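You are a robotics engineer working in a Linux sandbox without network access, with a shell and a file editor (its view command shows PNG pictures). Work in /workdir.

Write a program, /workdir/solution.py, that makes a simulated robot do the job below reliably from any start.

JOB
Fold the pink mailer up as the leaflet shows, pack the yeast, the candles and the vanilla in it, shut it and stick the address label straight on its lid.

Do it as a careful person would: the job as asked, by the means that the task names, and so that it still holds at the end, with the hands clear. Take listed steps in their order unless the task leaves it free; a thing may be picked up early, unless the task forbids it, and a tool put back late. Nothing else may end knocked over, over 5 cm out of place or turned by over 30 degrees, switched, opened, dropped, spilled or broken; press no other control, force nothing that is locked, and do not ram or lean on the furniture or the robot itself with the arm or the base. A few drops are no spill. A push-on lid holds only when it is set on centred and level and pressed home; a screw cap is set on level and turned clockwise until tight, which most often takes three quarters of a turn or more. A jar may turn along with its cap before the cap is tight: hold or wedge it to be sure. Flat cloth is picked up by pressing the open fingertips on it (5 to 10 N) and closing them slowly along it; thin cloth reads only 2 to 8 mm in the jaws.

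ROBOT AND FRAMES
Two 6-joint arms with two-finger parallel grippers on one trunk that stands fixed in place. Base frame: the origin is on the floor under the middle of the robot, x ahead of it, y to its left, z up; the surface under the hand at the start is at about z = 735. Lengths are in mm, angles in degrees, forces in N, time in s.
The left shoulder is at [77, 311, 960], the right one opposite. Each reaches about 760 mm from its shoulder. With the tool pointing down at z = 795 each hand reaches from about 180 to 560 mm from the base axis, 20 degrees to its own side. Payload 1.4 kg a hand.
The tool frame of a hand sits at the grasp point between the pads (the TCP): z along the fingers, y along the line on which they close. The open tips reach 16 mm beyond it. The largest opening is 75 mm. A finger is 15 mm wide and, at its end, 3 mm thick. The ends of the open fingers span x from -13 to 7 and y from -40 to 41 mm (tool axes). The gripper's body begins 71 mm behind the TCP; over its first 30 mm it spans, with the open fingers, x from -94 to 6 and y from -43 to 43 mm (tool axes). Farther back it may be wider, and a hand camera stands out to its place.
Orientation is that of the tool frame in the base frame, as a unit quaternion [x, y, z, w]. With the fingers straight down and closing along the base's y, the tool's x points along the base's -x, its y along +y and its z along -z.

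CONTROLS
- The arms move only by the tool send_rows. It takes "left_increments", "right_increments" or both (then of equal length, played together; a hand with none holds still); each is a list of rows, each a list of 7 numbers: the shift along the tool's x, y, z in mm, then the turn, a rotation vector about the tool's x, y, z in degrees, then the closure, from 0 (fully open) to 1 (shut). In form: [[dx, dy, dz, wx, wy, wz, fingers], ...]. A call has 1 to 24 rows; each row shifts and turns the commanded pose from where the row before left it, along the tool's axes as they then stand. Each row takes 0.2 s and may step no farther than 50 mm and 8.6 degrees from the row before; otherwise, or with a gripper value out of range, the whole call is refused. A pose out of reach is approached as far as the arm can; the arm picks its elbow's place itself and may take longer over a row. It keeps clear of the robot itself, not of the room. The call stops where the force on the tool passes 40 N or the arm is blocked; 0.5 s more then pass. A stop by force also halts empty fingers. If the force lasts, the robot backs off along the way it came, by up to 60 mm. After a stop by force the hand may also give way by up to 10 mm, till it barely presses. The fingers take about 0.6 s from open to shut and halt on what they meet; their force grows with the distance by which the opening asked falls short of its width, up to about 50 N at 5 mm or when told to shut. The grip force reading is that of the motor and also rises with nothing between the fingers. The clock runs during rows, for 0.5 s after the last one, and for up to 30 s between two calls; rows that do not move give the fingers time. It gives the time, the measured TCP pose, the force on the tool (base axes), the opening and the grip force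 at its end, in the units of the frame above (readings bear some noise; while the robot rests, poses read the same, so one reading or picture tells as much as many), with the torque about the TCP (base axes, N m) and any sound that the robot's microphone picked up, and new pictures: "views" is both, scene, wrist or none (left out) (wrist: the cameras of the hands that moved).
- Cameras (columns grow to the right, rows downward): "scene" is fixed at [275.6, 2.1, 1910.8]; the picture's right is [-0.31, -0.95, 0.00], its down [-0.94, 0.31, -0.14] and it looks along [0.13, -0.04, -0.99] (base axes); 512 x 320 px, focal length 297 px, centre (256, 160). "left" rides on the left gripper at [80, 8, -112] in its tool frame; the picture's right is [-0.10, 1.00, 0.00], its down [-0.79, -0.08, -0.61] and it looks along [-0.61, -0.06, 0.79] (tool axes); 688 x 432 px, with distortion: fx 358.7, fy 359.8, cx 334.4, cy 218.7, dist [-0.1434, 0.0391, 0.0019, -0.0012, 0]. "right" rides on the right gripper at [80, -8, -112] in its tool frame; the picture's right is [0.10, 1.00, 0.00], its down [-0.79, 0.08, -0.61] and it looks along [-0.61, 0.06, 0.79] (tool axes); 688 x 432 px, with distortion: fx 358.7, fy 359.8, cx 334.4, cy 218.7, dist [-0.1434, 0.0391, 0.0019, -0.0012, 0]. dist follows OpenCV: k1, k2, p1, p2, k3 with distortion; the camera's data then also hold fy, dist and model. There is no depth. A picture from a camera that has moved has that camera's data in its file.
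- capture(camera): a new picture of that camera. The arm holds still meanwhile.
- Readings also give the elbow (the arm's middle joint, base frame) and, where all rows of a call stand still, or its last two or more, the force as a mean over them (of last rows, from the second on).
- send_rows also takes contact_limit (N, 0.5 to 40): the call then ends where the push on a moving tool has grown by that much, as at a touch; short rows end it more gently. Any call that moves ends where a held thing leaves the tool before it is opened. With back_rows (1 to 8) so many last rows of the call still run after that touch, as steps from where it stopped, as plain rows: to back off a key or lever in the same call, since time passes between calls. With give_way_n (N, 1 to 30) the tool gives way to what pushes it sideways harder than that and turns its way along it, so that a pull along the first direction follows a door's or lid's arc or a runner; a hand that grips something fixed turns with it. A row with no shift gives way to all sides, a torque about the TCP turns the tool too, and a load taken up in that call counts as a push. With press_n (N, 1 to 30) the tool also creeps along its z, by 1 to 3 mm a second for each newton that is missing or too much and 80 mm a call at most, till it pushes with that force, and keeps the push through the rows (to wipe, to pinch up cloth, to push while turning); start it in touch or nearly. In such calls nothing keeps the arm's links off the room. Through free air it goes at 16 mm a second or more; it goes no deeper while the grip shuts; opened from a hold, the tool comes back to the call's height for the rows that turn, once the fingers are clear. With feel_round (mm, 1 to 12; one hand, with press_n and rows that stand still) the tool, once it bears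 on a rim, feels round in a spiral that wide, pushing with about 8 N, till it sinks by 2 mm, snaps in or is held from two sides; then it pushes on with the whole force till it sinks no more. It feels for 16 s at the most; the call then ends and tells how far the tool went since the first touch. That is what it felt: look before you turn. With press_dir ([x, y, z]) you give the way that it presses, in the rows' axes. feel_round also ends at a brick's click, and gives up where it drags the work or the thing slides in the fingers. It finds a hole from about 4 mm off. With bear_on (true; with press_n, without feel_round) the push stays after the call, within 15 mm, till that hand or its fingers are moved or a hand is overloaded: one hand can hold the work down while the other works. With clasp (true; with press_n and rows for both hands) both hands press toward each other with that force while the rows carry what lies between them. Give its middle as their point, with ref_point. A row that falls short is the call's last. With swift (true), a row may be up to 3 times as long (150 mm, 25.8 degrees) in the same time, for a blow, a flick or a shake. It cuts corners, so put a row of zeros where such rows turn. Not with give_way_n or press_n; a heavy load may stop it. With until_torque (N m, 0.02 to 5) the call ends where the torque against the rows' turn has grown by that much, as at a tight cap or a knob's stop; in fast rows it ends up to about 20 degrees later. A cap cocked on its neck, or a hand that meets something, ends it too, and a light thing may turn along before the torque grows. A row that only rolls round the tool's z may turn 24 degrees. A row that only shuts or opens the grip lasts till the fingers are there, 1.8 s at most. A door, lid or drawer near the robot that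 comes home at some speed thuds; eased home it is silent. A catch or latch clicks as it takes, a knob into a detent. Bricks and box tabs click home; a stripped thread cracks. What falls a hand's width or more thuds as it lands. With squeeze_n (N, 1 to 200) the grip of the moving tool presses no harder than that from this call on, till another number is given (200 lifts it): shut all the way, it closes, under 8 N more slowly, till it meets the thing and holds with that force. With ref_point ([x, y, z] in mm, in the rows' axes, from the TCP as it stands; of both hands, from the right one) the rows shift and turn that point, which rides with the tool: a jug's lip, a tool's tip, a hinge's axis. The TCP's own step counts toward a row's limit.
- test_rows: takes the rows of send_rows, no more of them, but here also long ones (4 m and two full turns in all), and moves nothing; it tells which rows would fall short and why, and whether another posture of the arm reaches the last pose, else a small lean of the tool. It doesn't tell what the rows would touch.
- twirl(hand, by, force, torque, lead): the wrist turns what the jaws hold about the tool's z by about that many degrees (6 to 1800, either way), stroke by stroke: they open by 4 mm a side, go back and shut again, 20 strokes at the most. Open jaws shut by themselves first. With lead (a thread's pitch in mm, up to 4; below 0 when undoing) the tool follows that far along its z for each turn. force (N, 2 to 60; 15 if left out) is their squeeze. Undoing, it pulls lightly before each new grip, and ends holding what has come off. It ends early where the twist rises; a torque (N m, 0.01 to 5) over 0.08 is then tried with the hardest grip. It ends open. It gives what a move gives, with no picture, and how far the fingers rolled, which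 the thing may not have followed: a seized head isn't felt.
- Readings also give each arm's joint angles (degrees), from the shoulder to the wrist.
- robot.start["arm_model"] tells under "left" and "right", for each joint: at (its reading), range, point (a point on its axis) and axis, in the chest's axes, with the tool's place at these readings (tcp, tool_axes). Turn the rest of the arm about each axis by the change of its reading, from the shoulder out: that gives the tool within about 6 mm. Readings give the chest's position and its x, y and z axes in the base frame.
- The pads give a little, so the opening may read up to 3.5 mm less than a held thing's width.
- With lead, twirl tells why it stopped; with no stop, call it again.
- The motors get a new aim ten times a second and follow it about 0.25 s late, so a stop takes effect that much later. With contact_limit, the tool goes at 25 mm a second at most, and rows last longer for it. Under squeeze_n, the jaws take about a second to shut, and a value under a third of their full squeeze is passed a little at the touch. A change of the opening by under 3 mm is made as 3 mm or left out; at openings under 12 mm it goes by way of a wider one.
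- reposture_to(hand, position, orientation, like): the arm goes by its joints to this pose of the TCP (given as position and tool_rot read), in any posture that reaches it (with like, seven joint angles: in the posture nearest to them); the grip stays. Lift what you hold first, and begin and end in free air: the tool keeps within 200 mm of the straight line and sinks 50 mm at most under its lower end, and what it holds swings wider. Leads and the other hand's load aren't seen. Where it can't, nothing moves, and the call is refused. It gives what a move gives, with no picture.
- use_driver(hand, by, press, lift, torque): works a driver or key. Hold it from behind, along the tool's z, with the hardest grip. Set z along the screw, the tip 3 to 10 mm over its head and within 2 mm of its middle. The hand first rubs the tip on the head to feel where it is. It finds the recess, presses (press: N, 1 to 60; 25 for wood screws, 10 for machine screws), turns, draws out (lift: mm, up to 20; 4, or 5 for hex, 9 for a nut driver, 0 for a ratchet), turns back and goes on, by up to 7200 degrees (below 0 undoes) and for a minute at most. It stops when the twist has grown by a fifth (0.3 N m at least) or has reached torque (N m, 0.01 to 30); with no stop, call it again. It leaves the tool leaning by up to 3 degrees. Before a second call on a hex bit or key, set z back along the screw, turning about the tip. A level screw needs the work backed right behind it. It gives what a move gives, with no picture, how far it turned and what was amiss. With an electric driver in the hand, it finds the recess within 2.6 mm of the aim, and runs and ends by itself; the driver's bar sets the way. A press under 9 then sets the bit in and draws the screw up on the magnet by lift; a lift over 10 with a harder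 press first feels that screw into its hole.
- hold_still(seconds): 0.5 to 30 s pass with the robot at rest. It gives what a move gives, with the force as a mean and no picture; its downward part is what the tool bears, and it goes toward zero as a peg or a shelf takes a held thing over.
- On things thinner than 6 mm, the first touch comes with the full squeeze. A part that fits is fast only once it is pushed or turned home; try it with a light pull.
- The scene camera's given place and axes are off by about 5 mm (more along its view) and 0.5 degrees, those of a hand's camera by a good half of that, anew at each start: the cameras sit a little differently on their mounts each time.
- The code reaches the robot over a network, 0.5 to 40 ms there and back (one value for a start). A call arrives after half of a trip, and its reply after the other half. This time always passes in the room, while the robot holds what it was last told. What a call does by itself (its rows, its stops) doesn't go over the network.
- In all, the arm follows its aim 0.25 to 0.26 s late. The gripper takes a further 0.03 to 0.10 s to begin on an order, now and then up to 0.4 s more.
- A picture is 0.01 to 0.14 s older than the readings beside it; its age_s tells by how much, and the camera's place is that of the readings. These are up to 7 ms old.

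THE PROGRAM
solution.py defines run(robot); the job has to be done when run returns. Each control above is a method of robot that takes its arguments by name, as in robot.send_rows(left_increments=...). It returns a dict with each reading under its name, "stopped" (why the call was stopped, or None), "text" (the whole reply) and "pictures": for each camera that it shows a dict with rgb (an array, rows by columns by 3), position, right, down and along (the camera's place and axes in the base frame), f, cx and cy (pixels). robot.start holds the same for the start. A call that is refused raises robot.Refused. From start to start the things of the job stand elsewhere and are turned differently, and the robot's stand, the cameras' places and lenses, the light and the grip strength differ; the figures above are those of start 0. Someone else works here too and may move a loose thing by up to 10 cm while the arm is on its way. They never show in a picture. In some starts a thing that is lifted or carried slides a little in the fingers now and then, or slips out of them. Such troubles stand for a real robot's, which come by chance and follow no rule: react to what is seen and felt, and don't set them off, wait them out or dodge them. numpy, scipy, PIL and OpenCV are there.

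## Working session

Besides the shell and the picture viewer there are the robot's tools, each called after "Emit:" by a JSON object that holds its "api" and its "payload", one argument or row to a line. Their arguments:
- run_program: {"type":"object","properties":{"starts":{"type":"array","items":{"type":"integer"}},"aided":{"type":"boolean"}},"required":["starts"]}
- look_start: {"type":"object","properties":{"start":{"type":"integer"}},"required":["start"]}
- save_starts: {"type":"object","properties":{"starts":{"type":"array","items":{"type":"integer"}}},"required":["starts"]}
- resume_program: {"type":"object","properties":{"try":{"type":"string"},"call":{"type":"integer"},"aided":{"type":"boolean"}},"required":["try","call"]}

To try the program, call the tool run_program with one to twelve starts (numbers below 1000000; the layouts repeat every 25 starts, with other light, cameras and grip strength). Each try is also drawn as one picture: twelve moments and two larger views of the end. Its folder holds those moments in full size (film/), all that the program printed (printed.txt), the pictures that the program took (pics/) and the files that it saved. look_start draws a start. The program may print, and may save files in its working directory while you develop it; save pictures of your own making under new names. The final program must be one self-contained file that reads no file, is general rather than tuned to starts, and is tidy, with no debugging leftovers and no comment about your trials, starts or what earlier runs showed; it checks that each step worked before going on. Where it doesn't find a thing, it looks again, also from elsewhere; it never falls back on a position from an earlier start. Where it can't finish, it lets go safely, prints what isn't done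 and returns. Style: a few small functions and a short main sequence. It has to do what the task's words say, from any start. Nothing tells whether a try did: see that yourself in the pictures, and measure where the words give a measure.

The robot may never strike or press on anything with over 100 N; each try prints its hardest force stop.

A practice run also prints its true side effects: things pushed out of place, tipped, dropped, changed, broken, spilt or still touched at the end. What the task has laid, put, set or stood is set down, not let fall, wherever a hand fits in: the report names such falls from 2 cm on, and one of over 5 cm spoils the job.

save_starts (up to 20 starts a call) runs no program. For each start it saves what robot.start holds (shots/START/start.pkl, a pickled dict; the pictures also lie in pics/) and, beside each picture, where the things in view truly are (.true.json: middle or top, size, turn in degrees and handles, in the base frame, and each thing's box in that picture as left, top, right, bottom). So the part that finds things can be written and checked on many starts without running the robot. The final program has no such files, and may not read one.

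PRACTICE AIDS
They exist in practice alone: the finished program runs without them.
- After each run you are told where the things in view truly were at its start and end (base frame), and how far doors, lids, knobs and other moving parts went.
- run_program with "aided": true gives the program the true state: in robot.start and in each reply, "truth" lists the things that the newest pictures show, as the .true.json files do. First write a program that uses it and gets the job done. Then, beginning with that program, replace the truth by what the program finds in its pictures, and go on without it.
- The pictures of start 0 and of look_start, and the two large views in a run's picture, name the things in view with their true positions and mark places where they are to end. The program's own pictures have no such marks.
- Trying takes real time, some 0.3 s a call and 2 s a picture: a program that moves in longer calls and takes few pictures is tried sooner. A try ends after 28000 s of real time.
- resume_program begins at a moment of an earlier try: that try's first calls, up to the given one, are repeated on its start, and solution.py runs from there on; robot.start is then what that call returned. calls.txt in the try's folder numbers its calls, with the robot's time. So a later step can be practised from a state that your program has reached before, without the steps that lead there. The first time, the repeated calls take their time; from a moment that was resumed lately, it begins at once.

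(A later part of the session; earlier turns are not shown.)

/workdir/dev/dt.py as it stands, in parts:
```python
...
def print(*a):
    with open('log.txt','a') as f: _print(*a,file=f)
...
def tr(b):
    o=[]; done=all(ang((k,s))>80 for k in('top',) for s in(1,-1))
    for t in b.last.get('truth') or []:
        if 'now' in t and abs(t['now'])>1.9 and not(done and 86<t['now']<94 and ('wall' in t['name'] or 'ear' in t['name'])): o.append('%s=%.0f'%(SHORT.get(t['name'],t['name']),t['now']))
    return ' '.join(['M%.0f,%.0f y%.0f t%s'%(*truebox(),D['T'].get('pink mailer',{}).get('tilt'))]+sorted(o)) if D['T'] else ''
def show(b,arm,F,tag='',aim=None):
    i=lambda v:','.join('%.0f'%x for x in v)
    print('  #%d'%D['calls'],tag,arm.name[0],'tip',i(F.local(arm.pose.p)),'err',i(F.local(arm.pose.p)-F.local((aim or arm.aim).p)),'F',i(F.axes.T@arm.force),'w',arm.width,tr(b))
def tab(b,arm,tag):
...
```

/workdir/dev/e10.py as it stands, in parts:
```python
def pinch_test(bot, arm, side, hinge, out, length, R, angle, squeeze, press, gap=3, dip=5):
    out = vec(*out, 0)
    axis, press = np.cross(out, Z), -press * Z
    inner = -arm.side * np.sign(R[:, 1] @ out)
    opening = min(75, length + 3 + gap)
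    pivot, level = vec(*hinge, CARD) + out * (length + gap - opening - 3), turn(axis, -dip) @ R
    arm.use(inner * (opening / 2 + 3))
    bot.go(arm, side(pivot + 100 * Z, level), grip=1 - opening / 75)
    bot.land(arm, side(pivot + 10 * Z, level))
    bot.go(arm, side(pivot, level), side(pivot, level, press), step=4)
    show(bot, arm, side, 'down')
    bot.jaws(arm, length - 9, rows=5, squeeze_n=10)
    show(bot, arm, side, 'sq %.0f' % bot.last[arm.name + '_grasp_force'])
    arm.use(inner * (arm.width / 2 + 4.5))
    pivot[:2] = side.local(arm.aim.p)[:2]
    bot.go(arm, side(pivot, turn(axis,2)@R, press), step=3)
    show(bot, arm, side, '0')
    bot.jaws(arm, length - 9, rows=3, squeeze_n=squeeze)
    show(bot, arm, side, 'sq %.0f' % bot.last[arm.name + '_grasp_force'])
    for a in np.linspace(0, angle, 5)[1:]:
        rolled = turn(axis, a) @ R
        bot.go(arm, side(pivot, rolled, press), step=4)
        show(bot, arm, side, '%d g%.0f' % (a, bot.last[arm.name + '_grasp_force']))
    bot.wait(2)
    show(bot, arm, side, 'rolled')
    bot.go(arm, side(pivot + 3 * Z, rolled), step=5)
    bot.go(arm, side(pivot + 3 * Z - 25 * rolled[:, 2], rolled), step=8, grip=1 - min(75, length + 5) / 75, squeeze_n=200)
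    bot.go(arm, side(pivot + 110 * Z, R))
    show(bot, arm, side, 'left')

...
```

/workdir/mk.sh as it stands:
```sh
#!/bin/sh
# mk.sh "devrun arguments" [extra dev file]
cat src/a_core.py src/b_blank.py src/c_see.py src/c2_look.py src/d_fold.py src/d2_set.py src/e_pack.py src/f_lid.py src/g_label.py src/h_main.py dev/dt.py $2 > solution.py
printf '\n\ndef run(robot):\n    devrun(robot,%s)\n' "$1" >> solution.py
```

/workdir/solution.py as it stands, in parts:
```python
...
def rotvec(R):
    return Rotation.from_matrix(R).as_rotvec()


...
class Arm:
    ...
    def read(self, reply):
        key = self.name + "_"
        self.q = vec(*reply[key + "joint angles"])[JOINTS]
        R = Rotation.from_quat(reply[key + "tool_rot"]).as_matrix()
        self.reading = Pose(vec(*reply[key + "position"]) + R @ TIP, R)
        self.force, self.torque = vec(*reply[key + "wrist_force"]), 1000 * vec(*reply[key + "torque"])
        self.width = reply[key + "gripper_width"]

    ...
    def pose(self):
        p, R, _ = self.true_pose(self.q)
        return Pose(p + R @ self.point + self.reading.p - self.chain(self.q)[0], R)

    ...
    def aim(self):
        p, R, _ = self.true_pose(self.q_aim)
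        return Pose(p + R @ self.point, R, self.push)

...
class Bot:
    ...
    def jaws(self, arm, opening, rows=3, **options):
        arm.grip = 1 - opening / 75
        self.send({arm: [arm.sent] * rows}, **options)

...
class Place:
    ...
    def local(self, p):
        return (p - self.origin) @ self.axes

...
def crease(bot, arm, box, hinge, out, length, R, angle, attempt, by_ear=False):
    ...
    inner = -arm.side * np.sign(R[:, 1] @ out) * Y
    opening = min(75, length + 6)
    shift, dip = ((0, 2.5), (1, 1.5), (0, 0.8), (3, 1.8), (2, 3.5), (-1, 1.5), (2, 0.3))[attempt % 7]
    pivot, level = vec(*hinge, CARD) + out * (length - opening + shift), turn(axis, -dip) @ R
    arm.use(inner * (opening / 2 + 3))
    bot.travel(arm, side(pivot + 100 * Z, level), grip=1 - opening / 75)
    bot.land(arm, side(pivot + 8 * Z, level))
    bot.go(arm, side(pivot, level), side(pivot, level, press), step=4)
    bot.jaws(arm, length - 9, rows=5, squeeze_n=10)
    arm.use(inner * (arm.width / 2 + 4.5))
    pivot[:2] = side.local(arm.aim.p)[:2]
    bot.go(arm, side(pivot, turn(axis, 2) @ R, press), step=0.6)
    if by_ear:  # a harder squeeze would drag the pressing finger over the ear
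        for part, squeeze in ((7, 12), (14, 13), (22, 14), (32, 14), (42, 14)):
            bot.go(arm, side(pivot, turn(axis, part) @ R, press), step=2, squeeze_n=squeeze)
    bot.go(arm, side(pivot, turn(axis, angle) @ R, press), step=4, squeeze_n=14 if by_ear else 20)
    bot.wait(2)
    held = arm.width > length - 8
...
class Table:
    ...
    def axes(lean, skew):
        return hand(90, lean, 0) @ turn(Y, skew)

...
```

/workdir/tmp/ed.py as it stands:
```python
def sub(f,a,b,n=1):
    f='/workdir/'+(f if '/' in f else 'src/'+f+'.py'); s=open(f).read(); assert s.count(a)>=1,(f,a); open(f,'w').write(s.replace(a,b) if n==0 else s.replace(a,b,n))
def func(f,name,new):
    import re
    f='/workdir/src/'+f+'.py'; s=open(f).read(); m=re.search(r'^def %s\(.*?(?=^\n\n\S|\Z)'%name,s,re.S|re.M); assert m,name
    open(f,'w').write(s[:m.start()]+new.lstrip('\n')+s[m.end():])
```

```bash
cd /workdir; cat dev/cr.py; python3 dev/cr.py 104 'lift the lid' | cut -c1-260; python3 - <<'E'
import cv2,glob,numpy as np
A=sorted(glob.glob('runs/110_start221/pics/*.png'),key=lambda f:int(f.split('/')[-1].split('_')[0]))
L=[a for a in A if 'left' in a]; R=[a for a in A if 'right' in a]
print([a.split('/')[-1][:-4] for a in R[-22:]])
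c=lambda f:cv2.resize(cv2.imread(f)[40:260,230:480],None,fx=2,fy=2,interpolation=cv2.INTER_CUBIC)
cv2.imwrite('tmp/a.png',np.hstack([c(L[-1]),c(R[-16])]))
E
```

```text
import sys,glob,re
for d in sorted(glob.glob('/workdir/runs/%s_*'%sys.argv[1])):
    step=None; cur=[]; out=[]
    for l in open(d+'/log.txt'):
        if l.startswith('=='): step=l[3:].split('  ')[0]
        if step not in sys.argv[2:]: continue
        m=re.search(r'(pinched|begun|rolled) (.) tip (\S+) err (\S+) F (\S+) w (\S+)',l)
        if m:
            a=re.search(r' %s=(\S+)'%{'lift the lid':'B','crease the front wall':'F','crease the left wall':'Li','crease the right wall':'Ri'}[step],l)
            if m[1]=='pinched': cur=[m[2],'e'+m[4],'F'+m[5].split(',')[2]]; out.append(cur)
            cur.append('%.0f/%s'%(float(m[6]),a[1] if a else 0))
    print(d[-2:],' | '.join(' '.join(c) for c in out))
00 r e9,-2,4 F25 60/0 56/0 56/0 56/0 56/0 55/0 55/0 55/0 | r e-6,2,4 F28 64/0 64/3 64/8 64/13 63/20 62/30 61/38 61/48
01 r e-2,1,0 F26 67/0 67/4 67/8 67/15 66/22 62/31 62/40 62/50
10 r e-3,2,3 F26 66/0 66/4 66/8 66/15 66/22 65/32 62/41 62/51
11 l e0,-2,3 F24 62/0 62/4 62/8 62/15 62/23 62/32 62/42 62/52
16 r e-4,4,4 F26 67/0 67/4 64/8 64/14 63/22 62/31 61/40 61/50
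22 r e-2,1,1 F26 64/0 64/4 64/8 64/14 63/21 62/31 62/41 61/51
23 r e-3,2,4 F29 67/0 67/4 66/8 66/14 66/22 62/32 62/42 62/52
24 r e-2,1,1 F27 66/0 66/4 65/8 65/14 62/21 62/31 62/40 61/50
54 r e-2,2,3 F26 64/0 64/4 64/8 64/14 63/21 62/30 61/40 61/50
63 r e-0,-1,0 F23 65/0 64/4 64/9 63/14 63/22 62/31 62/41 61/50
12 r e-4,1,2 F26 64/0 64/4 64/8 64/14 62/21 61/30 61/40 61/51
87 r e8,-4,3 F22 58/0 57/0 57/0 56/0 56/0 56/0 56/0 55/0 | r e-5,2,2 F27 64/0 64/3 64/7 56/0 56/0 56/0 55/0 55/0 | r e-2,0,2 F26 61/0 56/0 56/0 56/0 55/0 55/0 55/0 54/0 | r e-2,-0,3 F26 60/0 60/3 60/8 58/0 58/0 57/0 57/0 57/0 | r e5,-2,3 F26 60/0 60/5 60/10 60
['851_right', '885_right', '919_right', '935_right', '955_right', '988_right', '1021_right', '1040_right', '1061_right', '1086_right', '1107_right', '1127_right', '1160_right', '1194_right', '1219_right', '1235_right', '1251_right', '1258_right', '1287_right', '1291_right', '1320_right', '1334_right']
```

View /workdir/tmp/a.png

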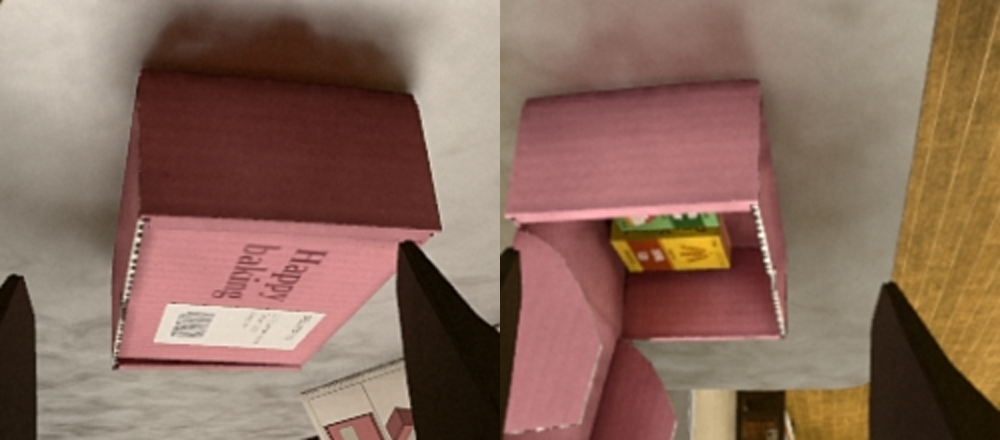

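```bash
cd /workdir; cat > tmp/e1.py <<'E'
exec(open('tmp/ed.py').read())
sub('d_fold','''    bot.jaws(arm, length - 9, rows=5, squeeze_n=10)
''','''    show(bot, arm, side, 'down')
    bot.jaws(arm, length - 9, rows=5, squeeze_n=10)
''')
sub('dev/dt.py',"""'F',i(F.axes.T@arm.force),'w',arm.width,tr(b))""","""'F',i(F.axes.T@arm.force),'w',arm.width,tr(b),*(['| T',(F.axes.T@arm.torque*F.side/1000).round(2).tolist(),'rot',(F.side*F.axes.T@np.degrees(rotvec(arm.pose.R@arm.aim.R.T))),'tips',*[F.local(arm.pose.p+arm.pose.R@(s*arm.width/2*Y-arm.point))[::2] for s in(1,-1)]] if tag in('down','pinched','begun') else []))""")
E
python3 tmp/e1.py; sh mk.sh "truth=False,stop='push the blank on'"; python3 -c "exec(open('solution.py').read())"
```

```text
(no output)
```

Emit:
{"api": "run_program", "payload": {
  "starts": [216,203,209,213,215,220],
  "aided": true
}}

```text
start 216: the program ran to its end; ended at 455 s after 309 calls; force stops 0; side effects: none; picture: runs/111_start216/film.png
truly, at the start (base frame, mm): pink mailer middle [423.0, -97.0, 736.0], turned -66.0 degrees; yeast middle [325.0, 271.0, 745.0], turned 148.0 degrees; pink mailer inside top [426.0, -95.0, 738.0], turned -66.0 degrees; candles middle [470.0, 403.0, 744.0], turned -42.0 degrees; vanilla middle [480.0, 281.0, 744.0], turned -64.0 degrees; address label middle [447.0, -411.0, 810.0], turned -126.0 degrees; label feeder middle [480.0, -435.0, 772.0], turned -126.0 degrees; pink mailer left inner wall middle [337.0, 93.0, 736.0], turned to 0.0 degrees (shut 90.0, open 0.0); pink mailer left wall top middle [353.0, 59.0, 736.0], turned to 0.0 degrees (shut 90.0, open 0.0); pink mailer left outer wall middle [368.0, 25.0, 736.0], turned to 0.0 degrees (shut 90.0, open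 0.0); pink mailer left front ear middle [286.0, -23.0, 736.0], turned to -0.0 degrees (shut 90.0, open 0.0); pink mailer left back ear middle [459.0, 54.0, 736.0], turned to 0.0 degrees (shut 90.0, open 0.0); pink mailer right front ear middle [386.0, -247.0, 736.0], turned to -0.0 degrees (shut 90.0, open 0.0); pink mailer right inner wall middle [508.0, -286.0, 736.0], turned to 0.0 degrees (shut 90.0, open 0.0); pink mailer right wall top middle [492.0, -252.0, 736.0], turned to 0.0 degrees (shut 90.0, open 0.0); pink mailer left lid wing middle [551.0, 85.0, 736.0], turned to 0.0 degrees (shut 90.0, open 0.0)
truly, at the end (base frame, mm): pink mailer middle [387.0, -5.0, 737.0], turned -85.0 degrees; yeast middle [622.0, 322.0, 745.0], turned 90.0 degrees; pink mailer inside top [391.0, -5.0, 738.0], turned -85.0 degrees; candles middle [470.0, 403.0, 744.0], turned -42.0 degrees; vanilla middle [524.0, 320.0, 744.0], turned -90.0 degrees; address label middle [447.0, -411.0, 810.0], turned -126.0 degrees; pink mailer left inner wall middle [368.0, 199.0, 749.0], turned to 22.0 degrees (shut 90.0, open 0.0); pink mailer right inner wall middle [407.0, -210.0, 750.0], turned to 22.4 degrees (shut 90.0, open 0.0); pink mailer left wall top middle [371.0, 165.0, 737.0], turned to 0.1 degrees (shut 90.0, open 0.0); pink mailer right wall top middle [403.0, -175.0, 737.0], turned to 0.3 degrees (shut 90.0, open 0.0); pink mailer right front ear middle [305.0, -136.0, 737.0], turned to 0.1 degrees (shut 90.0, open 0.0); pink mailer left outer wall middle [375.0, 127.0, 737.0], turned to 0.1 degrees (shut 90.0, open 0.0); pink mailer left front ear middle [281.0, 108.0, 737.0], turned to 0.1 degrees (shut 90.0, open 0.0); pink mailer right outer wall middle [400.0, -138.0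, 737.0], turned to 0.0 degrees (shut 90.0, open 0.0); pink mailer left back ear middle [461.0, 125.0, 759.0], turned to 0.0 degrees (shut 90.0, open 0.0); label feeder middle [480.0, -435.0, 772.0], turned -126.0 degrees
truly, parts that move: pink mailer left inner wall turns from 90 (shut) to 0 (open) degrees: 0 at the start, 0 to 45.4 on the way, 22 at the end; pink mailer left wall top turns from 90 (shut) to 0 (open) degrees: 0 at the start, 0 to 1.9 on the way, 0.1 at the end; pink mailer left outer wall turns from 90 (shut) to 0 (open) degrees: 0 at the start, -0.1 to 0.1 on the way, 0.1 at the end; pink mailer left front ear turns from 90 (shut) to 0 (open) degrees: -0 at the start, -0 to 0.1 on the way, 0.1 at the end; pink mailer left back ear turns from 90 (shut) to 0 (open) degrees: 0 at the start, 0 to 0 on the way, 0 at the end; pink mailer right front ear turns from 90 (shut) to 0 (open) degrees: -0 at the start, -0 to 0.1 on the way, 0.1 at the end; pink mailer right inner wall turns from 90 (shut) to 0 (open) degrees: 0 at the start, 0 to 45.9 on the way, 22.4 at the end; pink mailer right wall top turns from 90 (shut) to 0 (open) degrees: 0 at the start, 0 to 0.3 on the way, 0.3 at the end

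start 203: the program ran to its end; ended at 518 s after 344 calls; force stops 0; side effects: none; picture: runs/111_start203/film.png
truly, at the start (base frame, mm): pink mailer middle [382.0, 5.0, 736.0], turned -113.0 degrees; yeast middle [298.0, 354.0, 745.0], turned 163.0 degrees; pink mailer inside top [386.0, 4.0, 738.0], turned -113.0 degrees; candles middle [481.0, 305.0, 744.0], turned -7.0 degrees; vanilla middle [388.0, 366.0, 744.0], turned 167.0 degrees; address label middle [472.0, -430.0, 810.0], turned -69.0 degrees; label feeder middle [509.0, -416.0, 772.0], turned -69.0 degrees; pink mailer left inner wall middle [465.0, 196.0, 736.0], turned to 0.0 degrees (shut 90.0, open 0.0); pink mailer left front ear middle [344.0, 155.0, 736.0], turned to -0.0 degrees (shut 90.0, open 0.0); pink mailer left wall top middle [450.0, 162.0, 736.0], turned to 0.0 degrees (shut 90.0, open 0.0); pink mailer left outer wall middle [435.0, 127.0, 736.0], turned to 0.0 degrees (shut 90.0, open 0.0); pink mailer front wall middle [294.0, 43.0, 736.0], turned to 0.0 degrees (shut 90.0, open 0.0); pink mailer left back ear middle [518.0, 80.0, 736.0], turned to 0.0 degrees (shut 90.0, open 0.0); pink mailer right inner wall middle [299.0, -186.0, 737.0], turned to 0.0 degrees (shut 90.0, open 0.0); pink mailer right wall top middle [314.0, -152.0, 737.0], turned to 0.0 degrees (shut 90.0, open 0.0); pink mailer right back ear middle [420.0, -145.0, 736.0], turned to 0.0 degrees (shut 90.0, open 0.0)
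truly, at the end (base frame, mm): pink mailer middle [360.0, 9.0, 737.0], turned -96.0 degrees; yeast middle [574.0, 337.0, 745.0], turned 90.0 degrees; pink mailer inside top [364.0, 9.0, 738.0], turned -96.0 degrees; candles middle [509.0, 412.0, 744.0], turned -90.0 degrees; vanilla middle [412.0, 388.0, 744.0], turned 90.0 degrees; address label middle [472.0, -430.0, 810.0], turned -69.0 degrees; pink mailer right inner wall middle [339.0, -195.0, 749.0], turned to 21.5 degrees (shut 90.0, open 0.0); pink mailer left inner wall middle [381.0, 214.0, 749.0], turned to 21.6 degrees (shut 90.0, open 0.0); pink mailer right wall top middle [343.0, -161.0, 737.0], turned to 0.2 degrees (shut 90.0, open 0.0); pink mailer left wall top middle [377.0, 179.0, 737.0], turned to 0.0 degrees (shut 90.0, open 0.0); pink mailer left front ear middle [278.0, 141.0, 737.0], turned to 0.5 degrees (shut 90.0, open 0.0); pink mailer right outer wall middle [347.0, -123.0, 737.0], turned to 0.1 degrees (shut 90.0, open 0.0); pink mailer right front ear middle [254.0, -103.0, 737.0], turned to 0.0 degrees (shut 90.0, open 0.0); pink mailer left outer wall middle [374.0, 142.0, 737.0], turned to 0.0 degrees (shut 90.0, open 0.0); pink mailer right back ear middle [433.0, -121.0, 759.0], turned to 0.0 degrees (shut 90.0, open 0.0); pink mailer right lid wing middle [505.0, -119.0, 824.0], turned to 0.0 degrees (shut 90.0, open 0.0)
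truly, parts that move: pink mailer left inner wall turns from 90 (shut) to 0 (open) degrees: 0 at the start, 0 to 44.8 on the way, 21.6 at the end; pink mailer left front ear turns from 90 (shut) to 0 (open) degrees: -0 at the start, -0 to 0.5 on the way, 0.5 at the end; pink mailer left wall top turns from 90 (shut) to 0 (open) degrees: 0 at the start, -0.1 to 0.3 on the way, 0 at the end; pink mailer left outer wall turns from 90 (shut) to 0 (open) degrees: 0 at the start, -1.2 to 0.3 on the way, 0 at the end; pink mailer front wall turns from 90 (shut) to 0 (open) degrees: 0 at the start, 0 to 0.1 on the way, 0 at the end; pink mailer left back ear turns from 90 (shut) to 0 (open) degrees: 0 at the start, 0 to 10.1 on the way, 0 at the end; pink mailer right inner wall turns from 90 (shut) to 0 (open) degrees: 0 at the start, 0 to 44.9 on the way, 21.5 at the end; pink mailer right wall top turns from 90 (shut) to 0 (open) degrees: 0 at the start, 0 to 0.3 on the way, 0.2 at the end

start 209: the program ran to its end; ended at 451 s after 303 calls; force stops 0; side effects: none; picture: runs/111_start209/film.png
truly, at the start (base frame, mm): pink mailer middle [382.0, -182.0, 736.0], turned -76.0 degrees; yeast middle [300.0, 159.0, 745.0], turned -30.0 degrees; pink mailer inside top [386.0, -181.0, 738.0], turned -76.0 degrees; candles middle [451.0, 85.0, 744.0], turned -122.0 degrees; vanilla middle [473.0, 313.0, 744.0], turned -58.0 degrees; address label middle [469.0, -546.0, 810.0], turned -69.0 degrees; pink mailer front wall middle [290.0, -206.0, 736.0], turned to 0.0 degrees (shut 90.0, open 0.0); pink mailer right front ear middle [321.0, -324.0, 736.0], turned to -0.0 degrees (shut 90.0, open 0.0); pink mailer right outer wall middle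 [415.0, -311.0, 736.0], turned to 0.0 degrees (shut 90.0, open 0.0); pink mailer left front ear middle [261.0, -87.0, 736.0], turned to -0.0 degrees (shut 90.0, open 0.0); pink mailer right wall top middle [424.0, -348.0, 736.0], turned to 0.0 degrees (shut 90.0, open 0.0); pink mailer back wall middle [476.0, -159.0, 736.0], turned to -0.0 degrees (shut 90.0, open 0.0); pink mailer left outer wall middle [350.0, -53.0, 736.0], turned to 0.0 degrees (shut 90.0, open 0.0); pink mailer right back ear middle [504.0, -278.0, 736.0], turned to 0.0 degrees (shut 90.0, open 0.0); pink mailer right inner wall middle [434.0, -384.0, 736.0], turned to 0.0 degrees (shut 90.0, open 0.0); pink mailer left wall top middle [340.0, -17.0, 736.0], turned to 0.0 degrees (shut 90.0, open 0.0)
truly, at the end (base frame, mm): pink mailer middle [389.0, -44.0, 736.0], turned -84.0 degrees; yeast middle [585.0, 282.0, 745.0], turned -90.0 degrees; pink mailer inside top [393.0, -44.0, 738.0], turned -84.0 degrees; candles middle [572.0, 355.0, 744.0], turned -89.0 degrees; vanilla middle [473.0, 313.0, 744.0], turned -58.0 degrees; address label middle [469.0, -546.0, 810.0], turned -69.0 degrees; pink mailer left inner wall middle [367.0, 160.0, 749.0], turned to 21.4 degrees (shut 90.0, open 0.0); pink mailer right inner wall middle [410.0, -249.0, 749.0], turned to 21.1 degrees (shut 90.0, open 0.0); pink mailer left wall top middle [371.0, 126.0, 737.0], turned to 0.0 degrees (shut 90.0, open 0.0); pink mailer right wall top middle [407.0, -214.0, 737.0], turned to 0.3 degrees (shut 90.0, open 0.0); pink mailer right front ear middle [308.0, -176.0, 737.0], turned to 0.6 degrees (shut 90.0, open 0.0); pink mailer left outer wall middle [375.0, 88.0, 737.0], turned to 0.1 degrees (shut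 90.0, open 0.0); pink mailer left front ear middle [282.0, 68.0, 737.0], turned to 0.3 degrees (shut 90.0, open 0.0); pink mailer right outer wall middle [403.0, -176.0, 737.0], turned to 0.0 degrees (shut 90.0, open 0.0); pink mailer left back ear middle [461.0, 87.0, 759.0], turned to 0.0 degrees (shut 90.0, open 0.0); pink mailer left lid wing middle [532.0, 85.0, 825.0], turned to 0.0 degrees (shut 90.0, open 0.0)
truly, parts that move: pink mailer front wall turns from 90 (shut) to 0 (open) degrees: 0 at the start, 0 to 0 on the way, 0 at the end; pink mailer right front ear turns from 90 (shut) to 0 (open) degrees: -0 at the start, -0 to 0.6 on the way, 0.6 at the end; pink mailer right outer wall turns from 90 (shut) to 0 (open) degrees: 0 at the start, -1.5 to 0.5 on the way, 0 at the end; pink mailer left front ear turns from 90 (shut) to 0 (open) degrees: -0 at the start, -0 to 0.3 on the way, 0.3 at the end; pink mailer right wall top turns from 90 (shut) to 0 (open) degrees: 0 at the start, 0 to 0.3 on the way, 0.3 at the end; pink mailer back wall turns from 90 (shut) to 0 (open) degrees: -0 at the start, -0 to 94.1 on the way, 42.7 at the end; pink mailer left outer wall turns from 90 (shut) to 0 (open) degrees: 0 at the start, 0 to 0.3 on the way, 0.1 at the end; pink mailer right back ear turns from 90 (shut) to 0 (open) degrees: 0 at the start, -0.1 to 10.2 on the way, -0.1 at the end

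start 213: the program ran to its end; ended at 529 s after 345 calls; force stops 0; side effects: none; picture: runs/111_start213/film.png
truly, at the start (base frame, mm): pink mailer middle [372.0, -216.0, 736.0], turned -63.0 degrees; yeast middle [324.0, 123.0, 745.0], turned 178.0 degrees; pink mailer inside top [376.0, -214.0, 738.0], turned -63.0 degrees; candles middle [503.0, 85.0, 744.0], turned 140.0 degrees; vanilla middle [411.0, 217.0, 744.0], turned 141.0 degrees; address label middle [526.0, -568.0, 810.0], turned -94.0 degrees; pink mailer left inner wall middle [277.0, -30.0, 736.0], turned to 0.0 degrees (shut 90.0, open 0.0); pink mailer front wall middle [287.0, -259.0, 736.0], turned to 0.0 degrees (shut 90.0, open 0.0); pink mailer right outer wall middle [433.0, -334.0, 736.0], turned to 0.0 degrees (shut 90.0, open 0.0); pink mailer right front ear middle [344.0, -368.0, 736.0], turned to -0.0 degrees (shut 90.0, open 0.0); pink mailer left wall top middle [294.0, -63.0, 736.0], turned to 0.0 degrees (shut 90.0, open 0.0); pink mailer right wall top middle [450.0, -368.0, 736.0], turned to 0.0 degrees (shut 90.0, open 0.0); pink mailer back wall middle [458.0, -172.0, 736.0], turned to -0.0 degrees (shut 90.0, open 0.0); pink mailer left outer wall middle [312.0, -97.0, 736.0], turned to 0.0 degrees (shut 90.0, open 0.0); pink mailer right back ear middle [512.0, -282.0, 736.0], turned to 0.0 degrees (shut 90.0, open 0.0); pink mailer right inner wall middle [467.0, -401.0, 736.0], turned to 0.0 degrees (shut 90.0, open 0.0)
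truly, at the end (base frame, mm): pink mailer middle [362.0, -40.0, 737.0], turned -84.0 degrees; yeast middle [507.0, 283.0, 745.0], turned -90.0 degrees; pink mailer inside top [366.0, -40.0, 738.0], turned -84.0 degrees; candles middle [620.0, 284.0, 744.0], turned 90.0 degrees; vanilla middle [407.0, 285.0, 744.0], turned 91.0 degrees; address label middle [526.0, -568.0, 810.0], turned -94.0 degrees; pink mailer left inner wall middle [339.0, 164.0, 749.0], turned to 21.3 degrees (shut 90.0, open 0.0); pink mailer right inner wall middle [384.0, -245.0, 749.0], turned to 21.7 degrees (shut 90.0, open 0.0); pink mailer left wall top middle [343.0, 130.0, 737.0], turned to 0.1 degrees (shut 90.0, open 0.0); pink mailer right wall top middle [381.0, -210.0, 737.0], turned to 0.0 degrees (shut 90.0, open 0.0); pink mailer right front ear middle [281.0, -172.0, 737.0], turned to 0.3 degrees (shut 90.0, open 0.0); pink mailer left outer wall middle [347.0, 92.0, 737.0], turned to 0.1 degrees (shut 90.0, open 0.0); pink mailer left front ear middle [254.0, 71.0, 737.0], turned to 0.1 degrees (shut 90.0, open 0.0); pink mailer right outer wall middle [376.0, -172.0, 737.0], turned to 0.0 degrees (shut 90.0, open 0.0); pink mailer left back ear middle [435.0, 91.0, 757.0], turned to 0.0 degrees (shut 90.0, open 0.0); pink mailer right back ear middle [462.0, -152.0, 758.0], turned to 1.0 degrees (shut 90.0, open 0.0)
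truly, parts that move: pink mailer left inner wall turns from 90 (shut) to 0 (open) degrees: 0 at the start, 0 to 44.6 on the way, 21.3 at the end; pink mailer front wall turns from 90 (shut) to 0 (open) degrees: 0 at the start, 0 to 0 on the way, 0 at the end; pink mailer right outer wall turns from 90 (shut) to 0 (open) degrees: 0 at the start, -0.7 to 0.1 on the way, 0 at the end; pink mailer right front ear turns from 90 (shut) to 0 (open) degrees: -0 at the start, -0 to 0.3 on the way, 0.3 at the end; pink mailer left wall top turns from 90 (shut) to 0 (open) degrees: 0 at the start, -0.1 to 0.7 on the way, 0.1 at the end; pink mailer right wall top turns from 90 (shut) to 0 (open) degrees: 0 at the start, -0.5 to 0.3 on the way, 0 at the end; pink mailer back wall turns from 90 (shut) to 0 (open) degrees: -0 at the start, -0 to 93.5 on the way, 38.9 at the end; pink mailer left outer wall turns from 90 (shut) to 0 (open) degrees: 0 at the start, -0.1 to 0.1 on the way, 0.1 at the end

start 215: the program ran to its end; ended at 473 s after 323 calls; force stops 0; side effects: none; picture: runs/111_start215/film.png
truly, at the start (base frame, mm): pink mailer middle [435.0, -192.0, 736.0], turned -109.0 degrees; yeast middle [372.0, 35.0, 745.0], turned 122.0 degrees; pink mailer inside top [439.0, -193.0, 738.0], turned -109.0 degrees; candles middle [534.0, 110.0, 744.0], turned -85.0 degrees; vanilla middle [481.0, 240.0, 744.0], turned 100.0 degrees; address label middle [518.0, -521.0, 810.0], turned -88.0 degrees; pink mailer front wall middle [345.0, -160.0, 736.0], turned to 0.0 degrees (shut 90.0, open 0.0); pink mailer right front ear middle [305.0, -276.0, 736.0], turned to -0.0 degrees (shut 90.0, open 0.0); pink mailer right outer wall middle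 [391.0, -318.0, 736.0], turned to 0.0 degrees (shut 90.0, open 0.0); pink mailer right wall top middle [378.0, -353.0, 736.0], turned to 0.0 degrees (shut 90.0, open 0.0); pink mailer left front ear middle [387.0, -45.0, 736.0], turned to -0.0 degrees (shut 90.0, open 0.0); pink mailer right inner wall middle [366.0, -388.0, 736.0], turned to 0.0 degrees (shut 90.0, open 0.0); pink mailer back wall middle [526.0, -224.0, 736.0], turned to -0.0 degrees (shut 90.0, open 0.0); pink mailer right back ear middle [484.0, -339.0, 736.0], turned to 0.0 degrees (shut 90.0, open 0.0); pink mailer left outer wall middle [479.0, -67.0, 736.0], turned to 0.0 degrees (shut 90.0, open 0.0); pink mailer left wall top middle [492.0, -31.0, 736.0], turned to 0.0 degrees (shut 90.0, open 0.0)
truly, at the end (base frame, mm): pink mailer middle [372.0, -47.0, 736.0], turned -86.0 degrees; yeast middle [599.0, 277.0, 745.0], turned 90.0 degrees; pink mailer inside top [376.0, -46.0, 738.0], turned -86.0 degrees; candles middle [491.0, 278.0, 744.0], turned -90.0 degrees; vanilla middle [391.0, 280.0, 744.0], turned 90.0 degrees; address label middle [518.0, -521.0, 810.0], turned -88.0 degrees; pink mailer left inner wall middle [358.0, 159.0, 749.0], turned to 20.9 degrees (shut 90.0, open 0.0); pink mailer right inner wall middle [387.0, -252.0, 749.0], turned to 21.5 degrees (shut 90.0, open 0.0); pink mailer left wall top middle [360.0, 124.0, 737.0], turned to -0.4 degrees (shut 90.0, open 0.0); pink mailer right wall top middle [385.0, -217.0, 737.0], turned to 0.2 degrees (shut 90.0, open 0.0); pink mailer right front ear middle [287.0, -176.0, 737.0], turned to 0.4 degrees (shut 90.0, open 0.0); pink mailer left outer wall middle [363.0, 86.0, 737.0], turned to 0.1 degrees (shut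 90.0, open 0.0); pink mailer left front ear middle [269.0, 69.0, 737.0], turned to 0.2 degrees (shut 90.0, open 0.0); pink mailer right outer wall middle [382.0, -179.0, 737.0], turned to 0.0 degrees (shut 90.0, open 0.0); pink mailer left back ear middle [451.0, 82.0, 756.0], turned to 0.0 degrees (shut 90.0, open 0.0); pink mailer right back ear middle [469.0, -163.0, 756.0], turned to -0.3 degrees (shut 90.0, open 0.0)
truly, parts that move: pink mailer front wall turns from 90 (shut) to 0 (open) degrees: 0 at the start, 0 to 0 on the way, 0 at the end; pink mailer right front ear turns from 90 (shut) to 0 (open) degrees: -0 at the start, -0 to 0.4 on the way, 0.4 at the end; pink mailer right outer wall turns from 90 (shut) to 0 (open) degrees: 0 at the start, -1.2 to 0.4 on the way, 0 at the end; pink mailer right wall top turns from 90 (shut) to 0 (open) degrees: 0 at the start, 0 to 0.2 on the way, 0.2 at the end; pink mailer left front ear turns from 90 (shut) to 0 (open) degrees: -0 at the start, -0 to 0.3 on the way, 0.2 at the end; pink mailer right inner wall turns from 90 (shut) to 0 (open) degrees: 0 at the start, -0.1 to 44.9 on the way, 21.5 at the end; pink mailer back wall turns from 90 (shut) to 0 (open) degrees: -0 at the start, -0 to 92.9 on the way, 37 at the end; pink mailer right back ear turns from 90 (shut) to 0 (open) degrees: 0 at the start, -0.3 to 10.5 on the way, -0.3 at the end

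start 220: the program ran to its end; ended at 482 s after 325 calls; force stops 0; side effects: none; picture: runs/111_start220/film.png
truly, at the start (base frame, mm): pink mailer middle [342.0, -192.0, 736.0], turned -112.0 degrees; yeast middle [298.0, 50.0, 745.0], turned -136.0 degrees; pink mailer inside top [346.0, -194.0, 738.0], turned -112.0 degrees; candles middle [451.0, 266.0, 744.0], turned 44.0 degrees; vanilla middle [283.0, 217.0, 744.0], turned 24.0 degrees; address label middle [473.0, -581.0, 810.0], turned -92.0 degrees; pink mailer right outer wall middle [293.0, -316.0, 736.0], turned to 0.0 degrees (shut 90.0, open 0.0); pink mailer front wall middle [253.0, -157.0, 736.0], turned to 0.0 degrees (shut 90.0, open 0.0); pink mailer back wall middle [431.0, -228.0, 736.0], turned to -0.0 degrees (shut 90.0, open 0.0); pink mailer right front ear middle [209.0, -271.0, 736.0], turned to -0.0 degrees (shut 90.0, open 0.0); pink mailer right wall top middle [279.0, -351.0, 736.0], turned to 0.0 degrees (shut 90.0, open 0.0); pink mailer right back ear middle [384.0, -341.0, 736.0], turned to 0.0 degrees (shut 90.0, open 0.0); pink mailer right inner wall middle [265.0, -385.0, 736.0], turned to 0.0 degrees (shut 90.0, open 0.0); pink mailer left outer wall middle [392.0, -69.0, 736.0], turned to 0.0 degrees (shut 90.0, open 0.0); pink mailer left front ear middle [300.0, -43.0, 736.0], turned to -0.0 degrees (shut 90.0, open 0.0); pink mailer left back ear middle [476.0, -114.0, 736.0], turned to 0.0 degrees (shut 90.0, open 0.0)
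truly, at the end (base frame, mm): pink mailer middle [359.0, -41.0, 737.0], turned -85.0 degrees; yeast middle [603.0, 281.0, 745.0], turned -89.0 degrees; pink mailer inside top [363.0, -41.0, 738.0], turned -85.0 degrees; candles middle [407.0, 281.0, 744.0], turned 90.0 degrees; vanilla middle [511.0, 281.0, 744.0], turned 91.0 degrees; address label middle [473.0, -581.0, 810.0], turned -92.0 degrees; pink mailer left inner wall middle [343.0, 164.0, 749.0], turned to 21.6 degrees (shut 90.0, open 0.0); pink mailer right inner wall middle [375.0, -246.0, 749.0], turned to 21.3 degrees (shut 90.0, open 0.0); pink mailer left wall top middle [346.0, 129.0, 737.0], turned to 0.0 degrees (shut 90.0, open 0.0); pink mailer right wall top middle [373.0, -212.0, 737.0], turned to 0.1 degrees (shut 90.0, open 0.0); pink mailer right front ear middle [274.0, -171.0, 737.0], turned to 0.3 degrees (shut 90.0, open 0.0); pink mailer left outer wall middle [349.0, 91.0, 737.0], turned to 0.1 degrees (shut 90.0, open 0.0); pink mailer left front ear middle [255.0, 73.0, 737.0], turned to 0.3 degrees (shut 90.0, open 0.0); pink mailer right outer wall middle [370.0, -174.0, 737.0], turned to 0.0 degrees (shut 90.0, open 0.0); pink mailer left back ear middle [435.0, 88.0, 759.0], turned to 0.0 degrees (shut 90.0, open 0.0); pink mailer left lid wing middle [504.0, 83.0, 827.0], turned to 0.0 degrees (shut 90.0, open 0.0)
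truly, parts that move: pink mailer right outer wall turns from 90 (shut) to 0 (open) degrees: 0 at the start, -1.7 to 0.1 on the way, 0 at the end; pink mailer front wall turns from 90 (shut) to 0 (open) degrees: 0 at the start, 0 to 0.1 on the way, 0.1 at the end; pink mailer back wall turns from 90 (shut) to 0 (open) degrees: -0 at the start, -0 to 92.9 on the way, 43.8 at the end; pink mailer right front ear turns from 90 (shut) to 0 (open) degrees: -0 at the start, -0 to 0.3 on the way, 0.3 at the end; pink mailer right wall top turns from 90 (shut) to 0 (open) degrees: 0 at the start, 0 to 0.2 on the way, 0.1 at the end; pink mailer right back ear turns from 90 (shut) to 0 (open) degrees: 0 at the start, -0.2 to 12 on the way, -0.2 at the end; pink mailer right inner wall turns from 90 (shut) to 0 (open) degrees: 0 at the start, 0 to 44.7 on the way, 21.3 at the end; pink mailer left outer wall turns from 90 (shut) to 0 (open) degrees: 0 at the start, 0 to 0.3 on the way, 0.1 at the end
```

```bash
cd /workdir; python3 dev/cr.py 111 'lift the lid' | cut -c1-600; for r in runs/111_*; do echo $r; awk '/^== lift the lid/{p=1} p' $r/log.txt | grep -A2 ' down ' | grep -v '^--' | sed 's/ tip [-0-9,]* / /; s/ t0.*|/ /' | head -9; done
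```

```text
03 l e-3,1,1 F26 67/0 66/4 66/8 66/15 65/22 62/31 61/40 61/50
09 r e-3,2,1 F26 67/0 67/3 64/7 64/14 63/21 62/31 62/40 61/50
13 r e-2,-0,0 F23 65/0 65/4 65/8 65/14 57/2 57/2 56/2 56/2 | r e-3,1,-0 F26 63/3 63/3 63/8 63/14 62/22 62/31 62/41 61/51
15 r e-4,1,6 F30 66/0 66/4 66/8 65/14 62/22 62/32 62/41 62/52
16 r e-3,0,4 F27 62/0 62/4 62/8 62/14 62/22 61/32 61/42 61/52
20 r e-5,2,5 F29 68/0 68/4 68/8 67/14 67/22 62/30 62/41 61/51
runs/111_start203
  #303 down l err -2,1,1 F -4,0,25 w 71.0 M360,21 y-2  T [0.05, 0.06, -0.02] rot [0.1 0.3 0.3] tips [131.5   0.8] [60.6  4.2]
  #304 pinched l err -3,1,1 F -2,-1,26 w 66.6 M362,21 y-2  T [0.04, 0.63, 0.04] rot [0.2 0.4 0.4] tips [128.8   0.8] [62.3  4.2]
  #305 begun l err -3,-0,2 F 3,-2,23 w 65.9 M362,21 y-2  T [0.12, 0.98, 0.07] rot [0.1 0.5 0.2] tips [128.5   6.7] [62.6  5. ]
runs/111_start209
  #261 down r err -4,2,2 F -4,-1,27 w 71.2 M385,-47 y1  T [-0.19, -0.8, -0.06] rot [0.9 0.5 0.1] tips [59.   4.5] [130.1   0.9]
  #262 pinched r err -3,2,1 F -0,-1,26 w 67.3 M386,-48 y2  T [-0.07, 0.35, 0.07] rot [0.8 0.4 0. ] tips [61.7  4. ] [128.9   0.7]
  #263 begun r err -4,-0,2 F 2,-3,24 w 67.2 M386,-48 y2  T [0.08, 1.03, 0.06] rot [ 0.3  1.1 -0. ] tips [60.9  4.9] [128.1   6. ]
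runs/111_start213
  #280 down r err -1,-1,-0 F 1,-0,24 w 71.8 M365,-39 y1  T [0.11, 0.97, -0.0] rot [-0.1  0.2 -0. ] tips [61.4  2.6] [133.1  -0.8]
  #281 pinched r err -2,-0,0 F 1,-1,23 w 65.3 M367,-39 y1  T [0.06, 0.71, 0.03] rot [0.1 0.4 0. ] tips [63.1  3. ] [128.3  -0.3]
  #282 begun r err -2,-1,1 F 2,-1,19 w 65.1 M367,-39 y1  T [0.12, 0.83, -0.01] rot [-0.1  0.8  0. ] tips [63.7  3.8] [128.8   5.1]
  #304 down r err 1,1,-1 F -0,0,24 w 71.7 M365,-39 y2 t2 B=2 Li=22 Ri=22 | T [0.1, 0.95, 0.05] rot [-0.1  0.3 -0.3] tips [63.9  2.1] [135.6  -0.2]
  #305 pinched r err -3,1,-0 F 1,-1,26 w 63.4 M366,-39 y1 t3 B=3 Li=22 Ri=22 | T [0.12, 0.96, 0.11] rot [-0.1  1.2 -0.3] tips [64.2  2.2] [127.5  -0.8]
  #306 begun r err -3,-0,0 F 1,-1,21 w 63.4 M366,-39 y1  T [0.09, 0.78, 0.06] rot [ 0.1  1.3 -0.2] tips [64.7  3.5] [128.1   4.3]
runs/111_start215
  #282 down r err -2,1,6 F -1,1,28 w 71.2 M358,-49 y-0  T [0.1, 1.02, 0.02] rot [ 0.1  0.4 -0.1] tips [60.2  8.5] [131.3   4.9]
  #283 pinched r err -4,1,6 F -0,-1,30 w 65.7 M359,-49 y-0  T [0.03, 0.94, 0.07] rot [0.6 0.7 0. ] tips [61.1  8.5] [126.7   4.8]
  #284 begun r err -4,0,5 F -1,-1,27 w 65.5 M359,-49 y-0  T [0.11, 0.95, -0.0] rot [0.  0.5 0. ] tips [61.7  8.4] [127.2  10.1]
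runs/111_start216
  #267 down r err 1,-1,4 F -2,-0,25 w 71.6 M394,-14 y2  T [0.04, 0.93, -0.02] rot [0.4 0.1 0.1] tips [63.2  7.1] [134.7   3.8]
  #268 pinched r err -3,0,4 F -1,1,27 w 62.3 M395,-14 y2  T [-0.07, 0.88, 0.04] rot [0.9 0.7 0.1] tips [64.2  6.7] [126.4   3.2]
  #269 begun r err -2,0,4 F 1,-1,24 w 62.2 M395,-14 y2  T [0.02, 0.88, 0.02] rot [0.5 0.9 0.1] tips [65.2  7.2] [127.4   8.5]
runs/111_start220
  #283 down r err -5,2,6 F -8,1,28 w 71.8 M350,-43 y-0  T [-0.12, -0.96, -0.0] rot [0.6 0.9 0.5] tips [57.2  8.4] [128.8   4.1]
  #284 pinched r err -5,2,5 F -2,-0,29 w 67.9 M352,-43 y-0  T [-0.02, 0.68, 0.07] rot [0.6 0.7 0.5] tips [59.7  8.2] [127.5   4.4]
  #285 begun r err -4,1,5 F 1,-0,25 w 67.9 M352,-43 y-0  T [0.1, 0.97, -0.02] rot [0.3 1.  0.3] tips [60.1  8.4] [128.    9.5]
```

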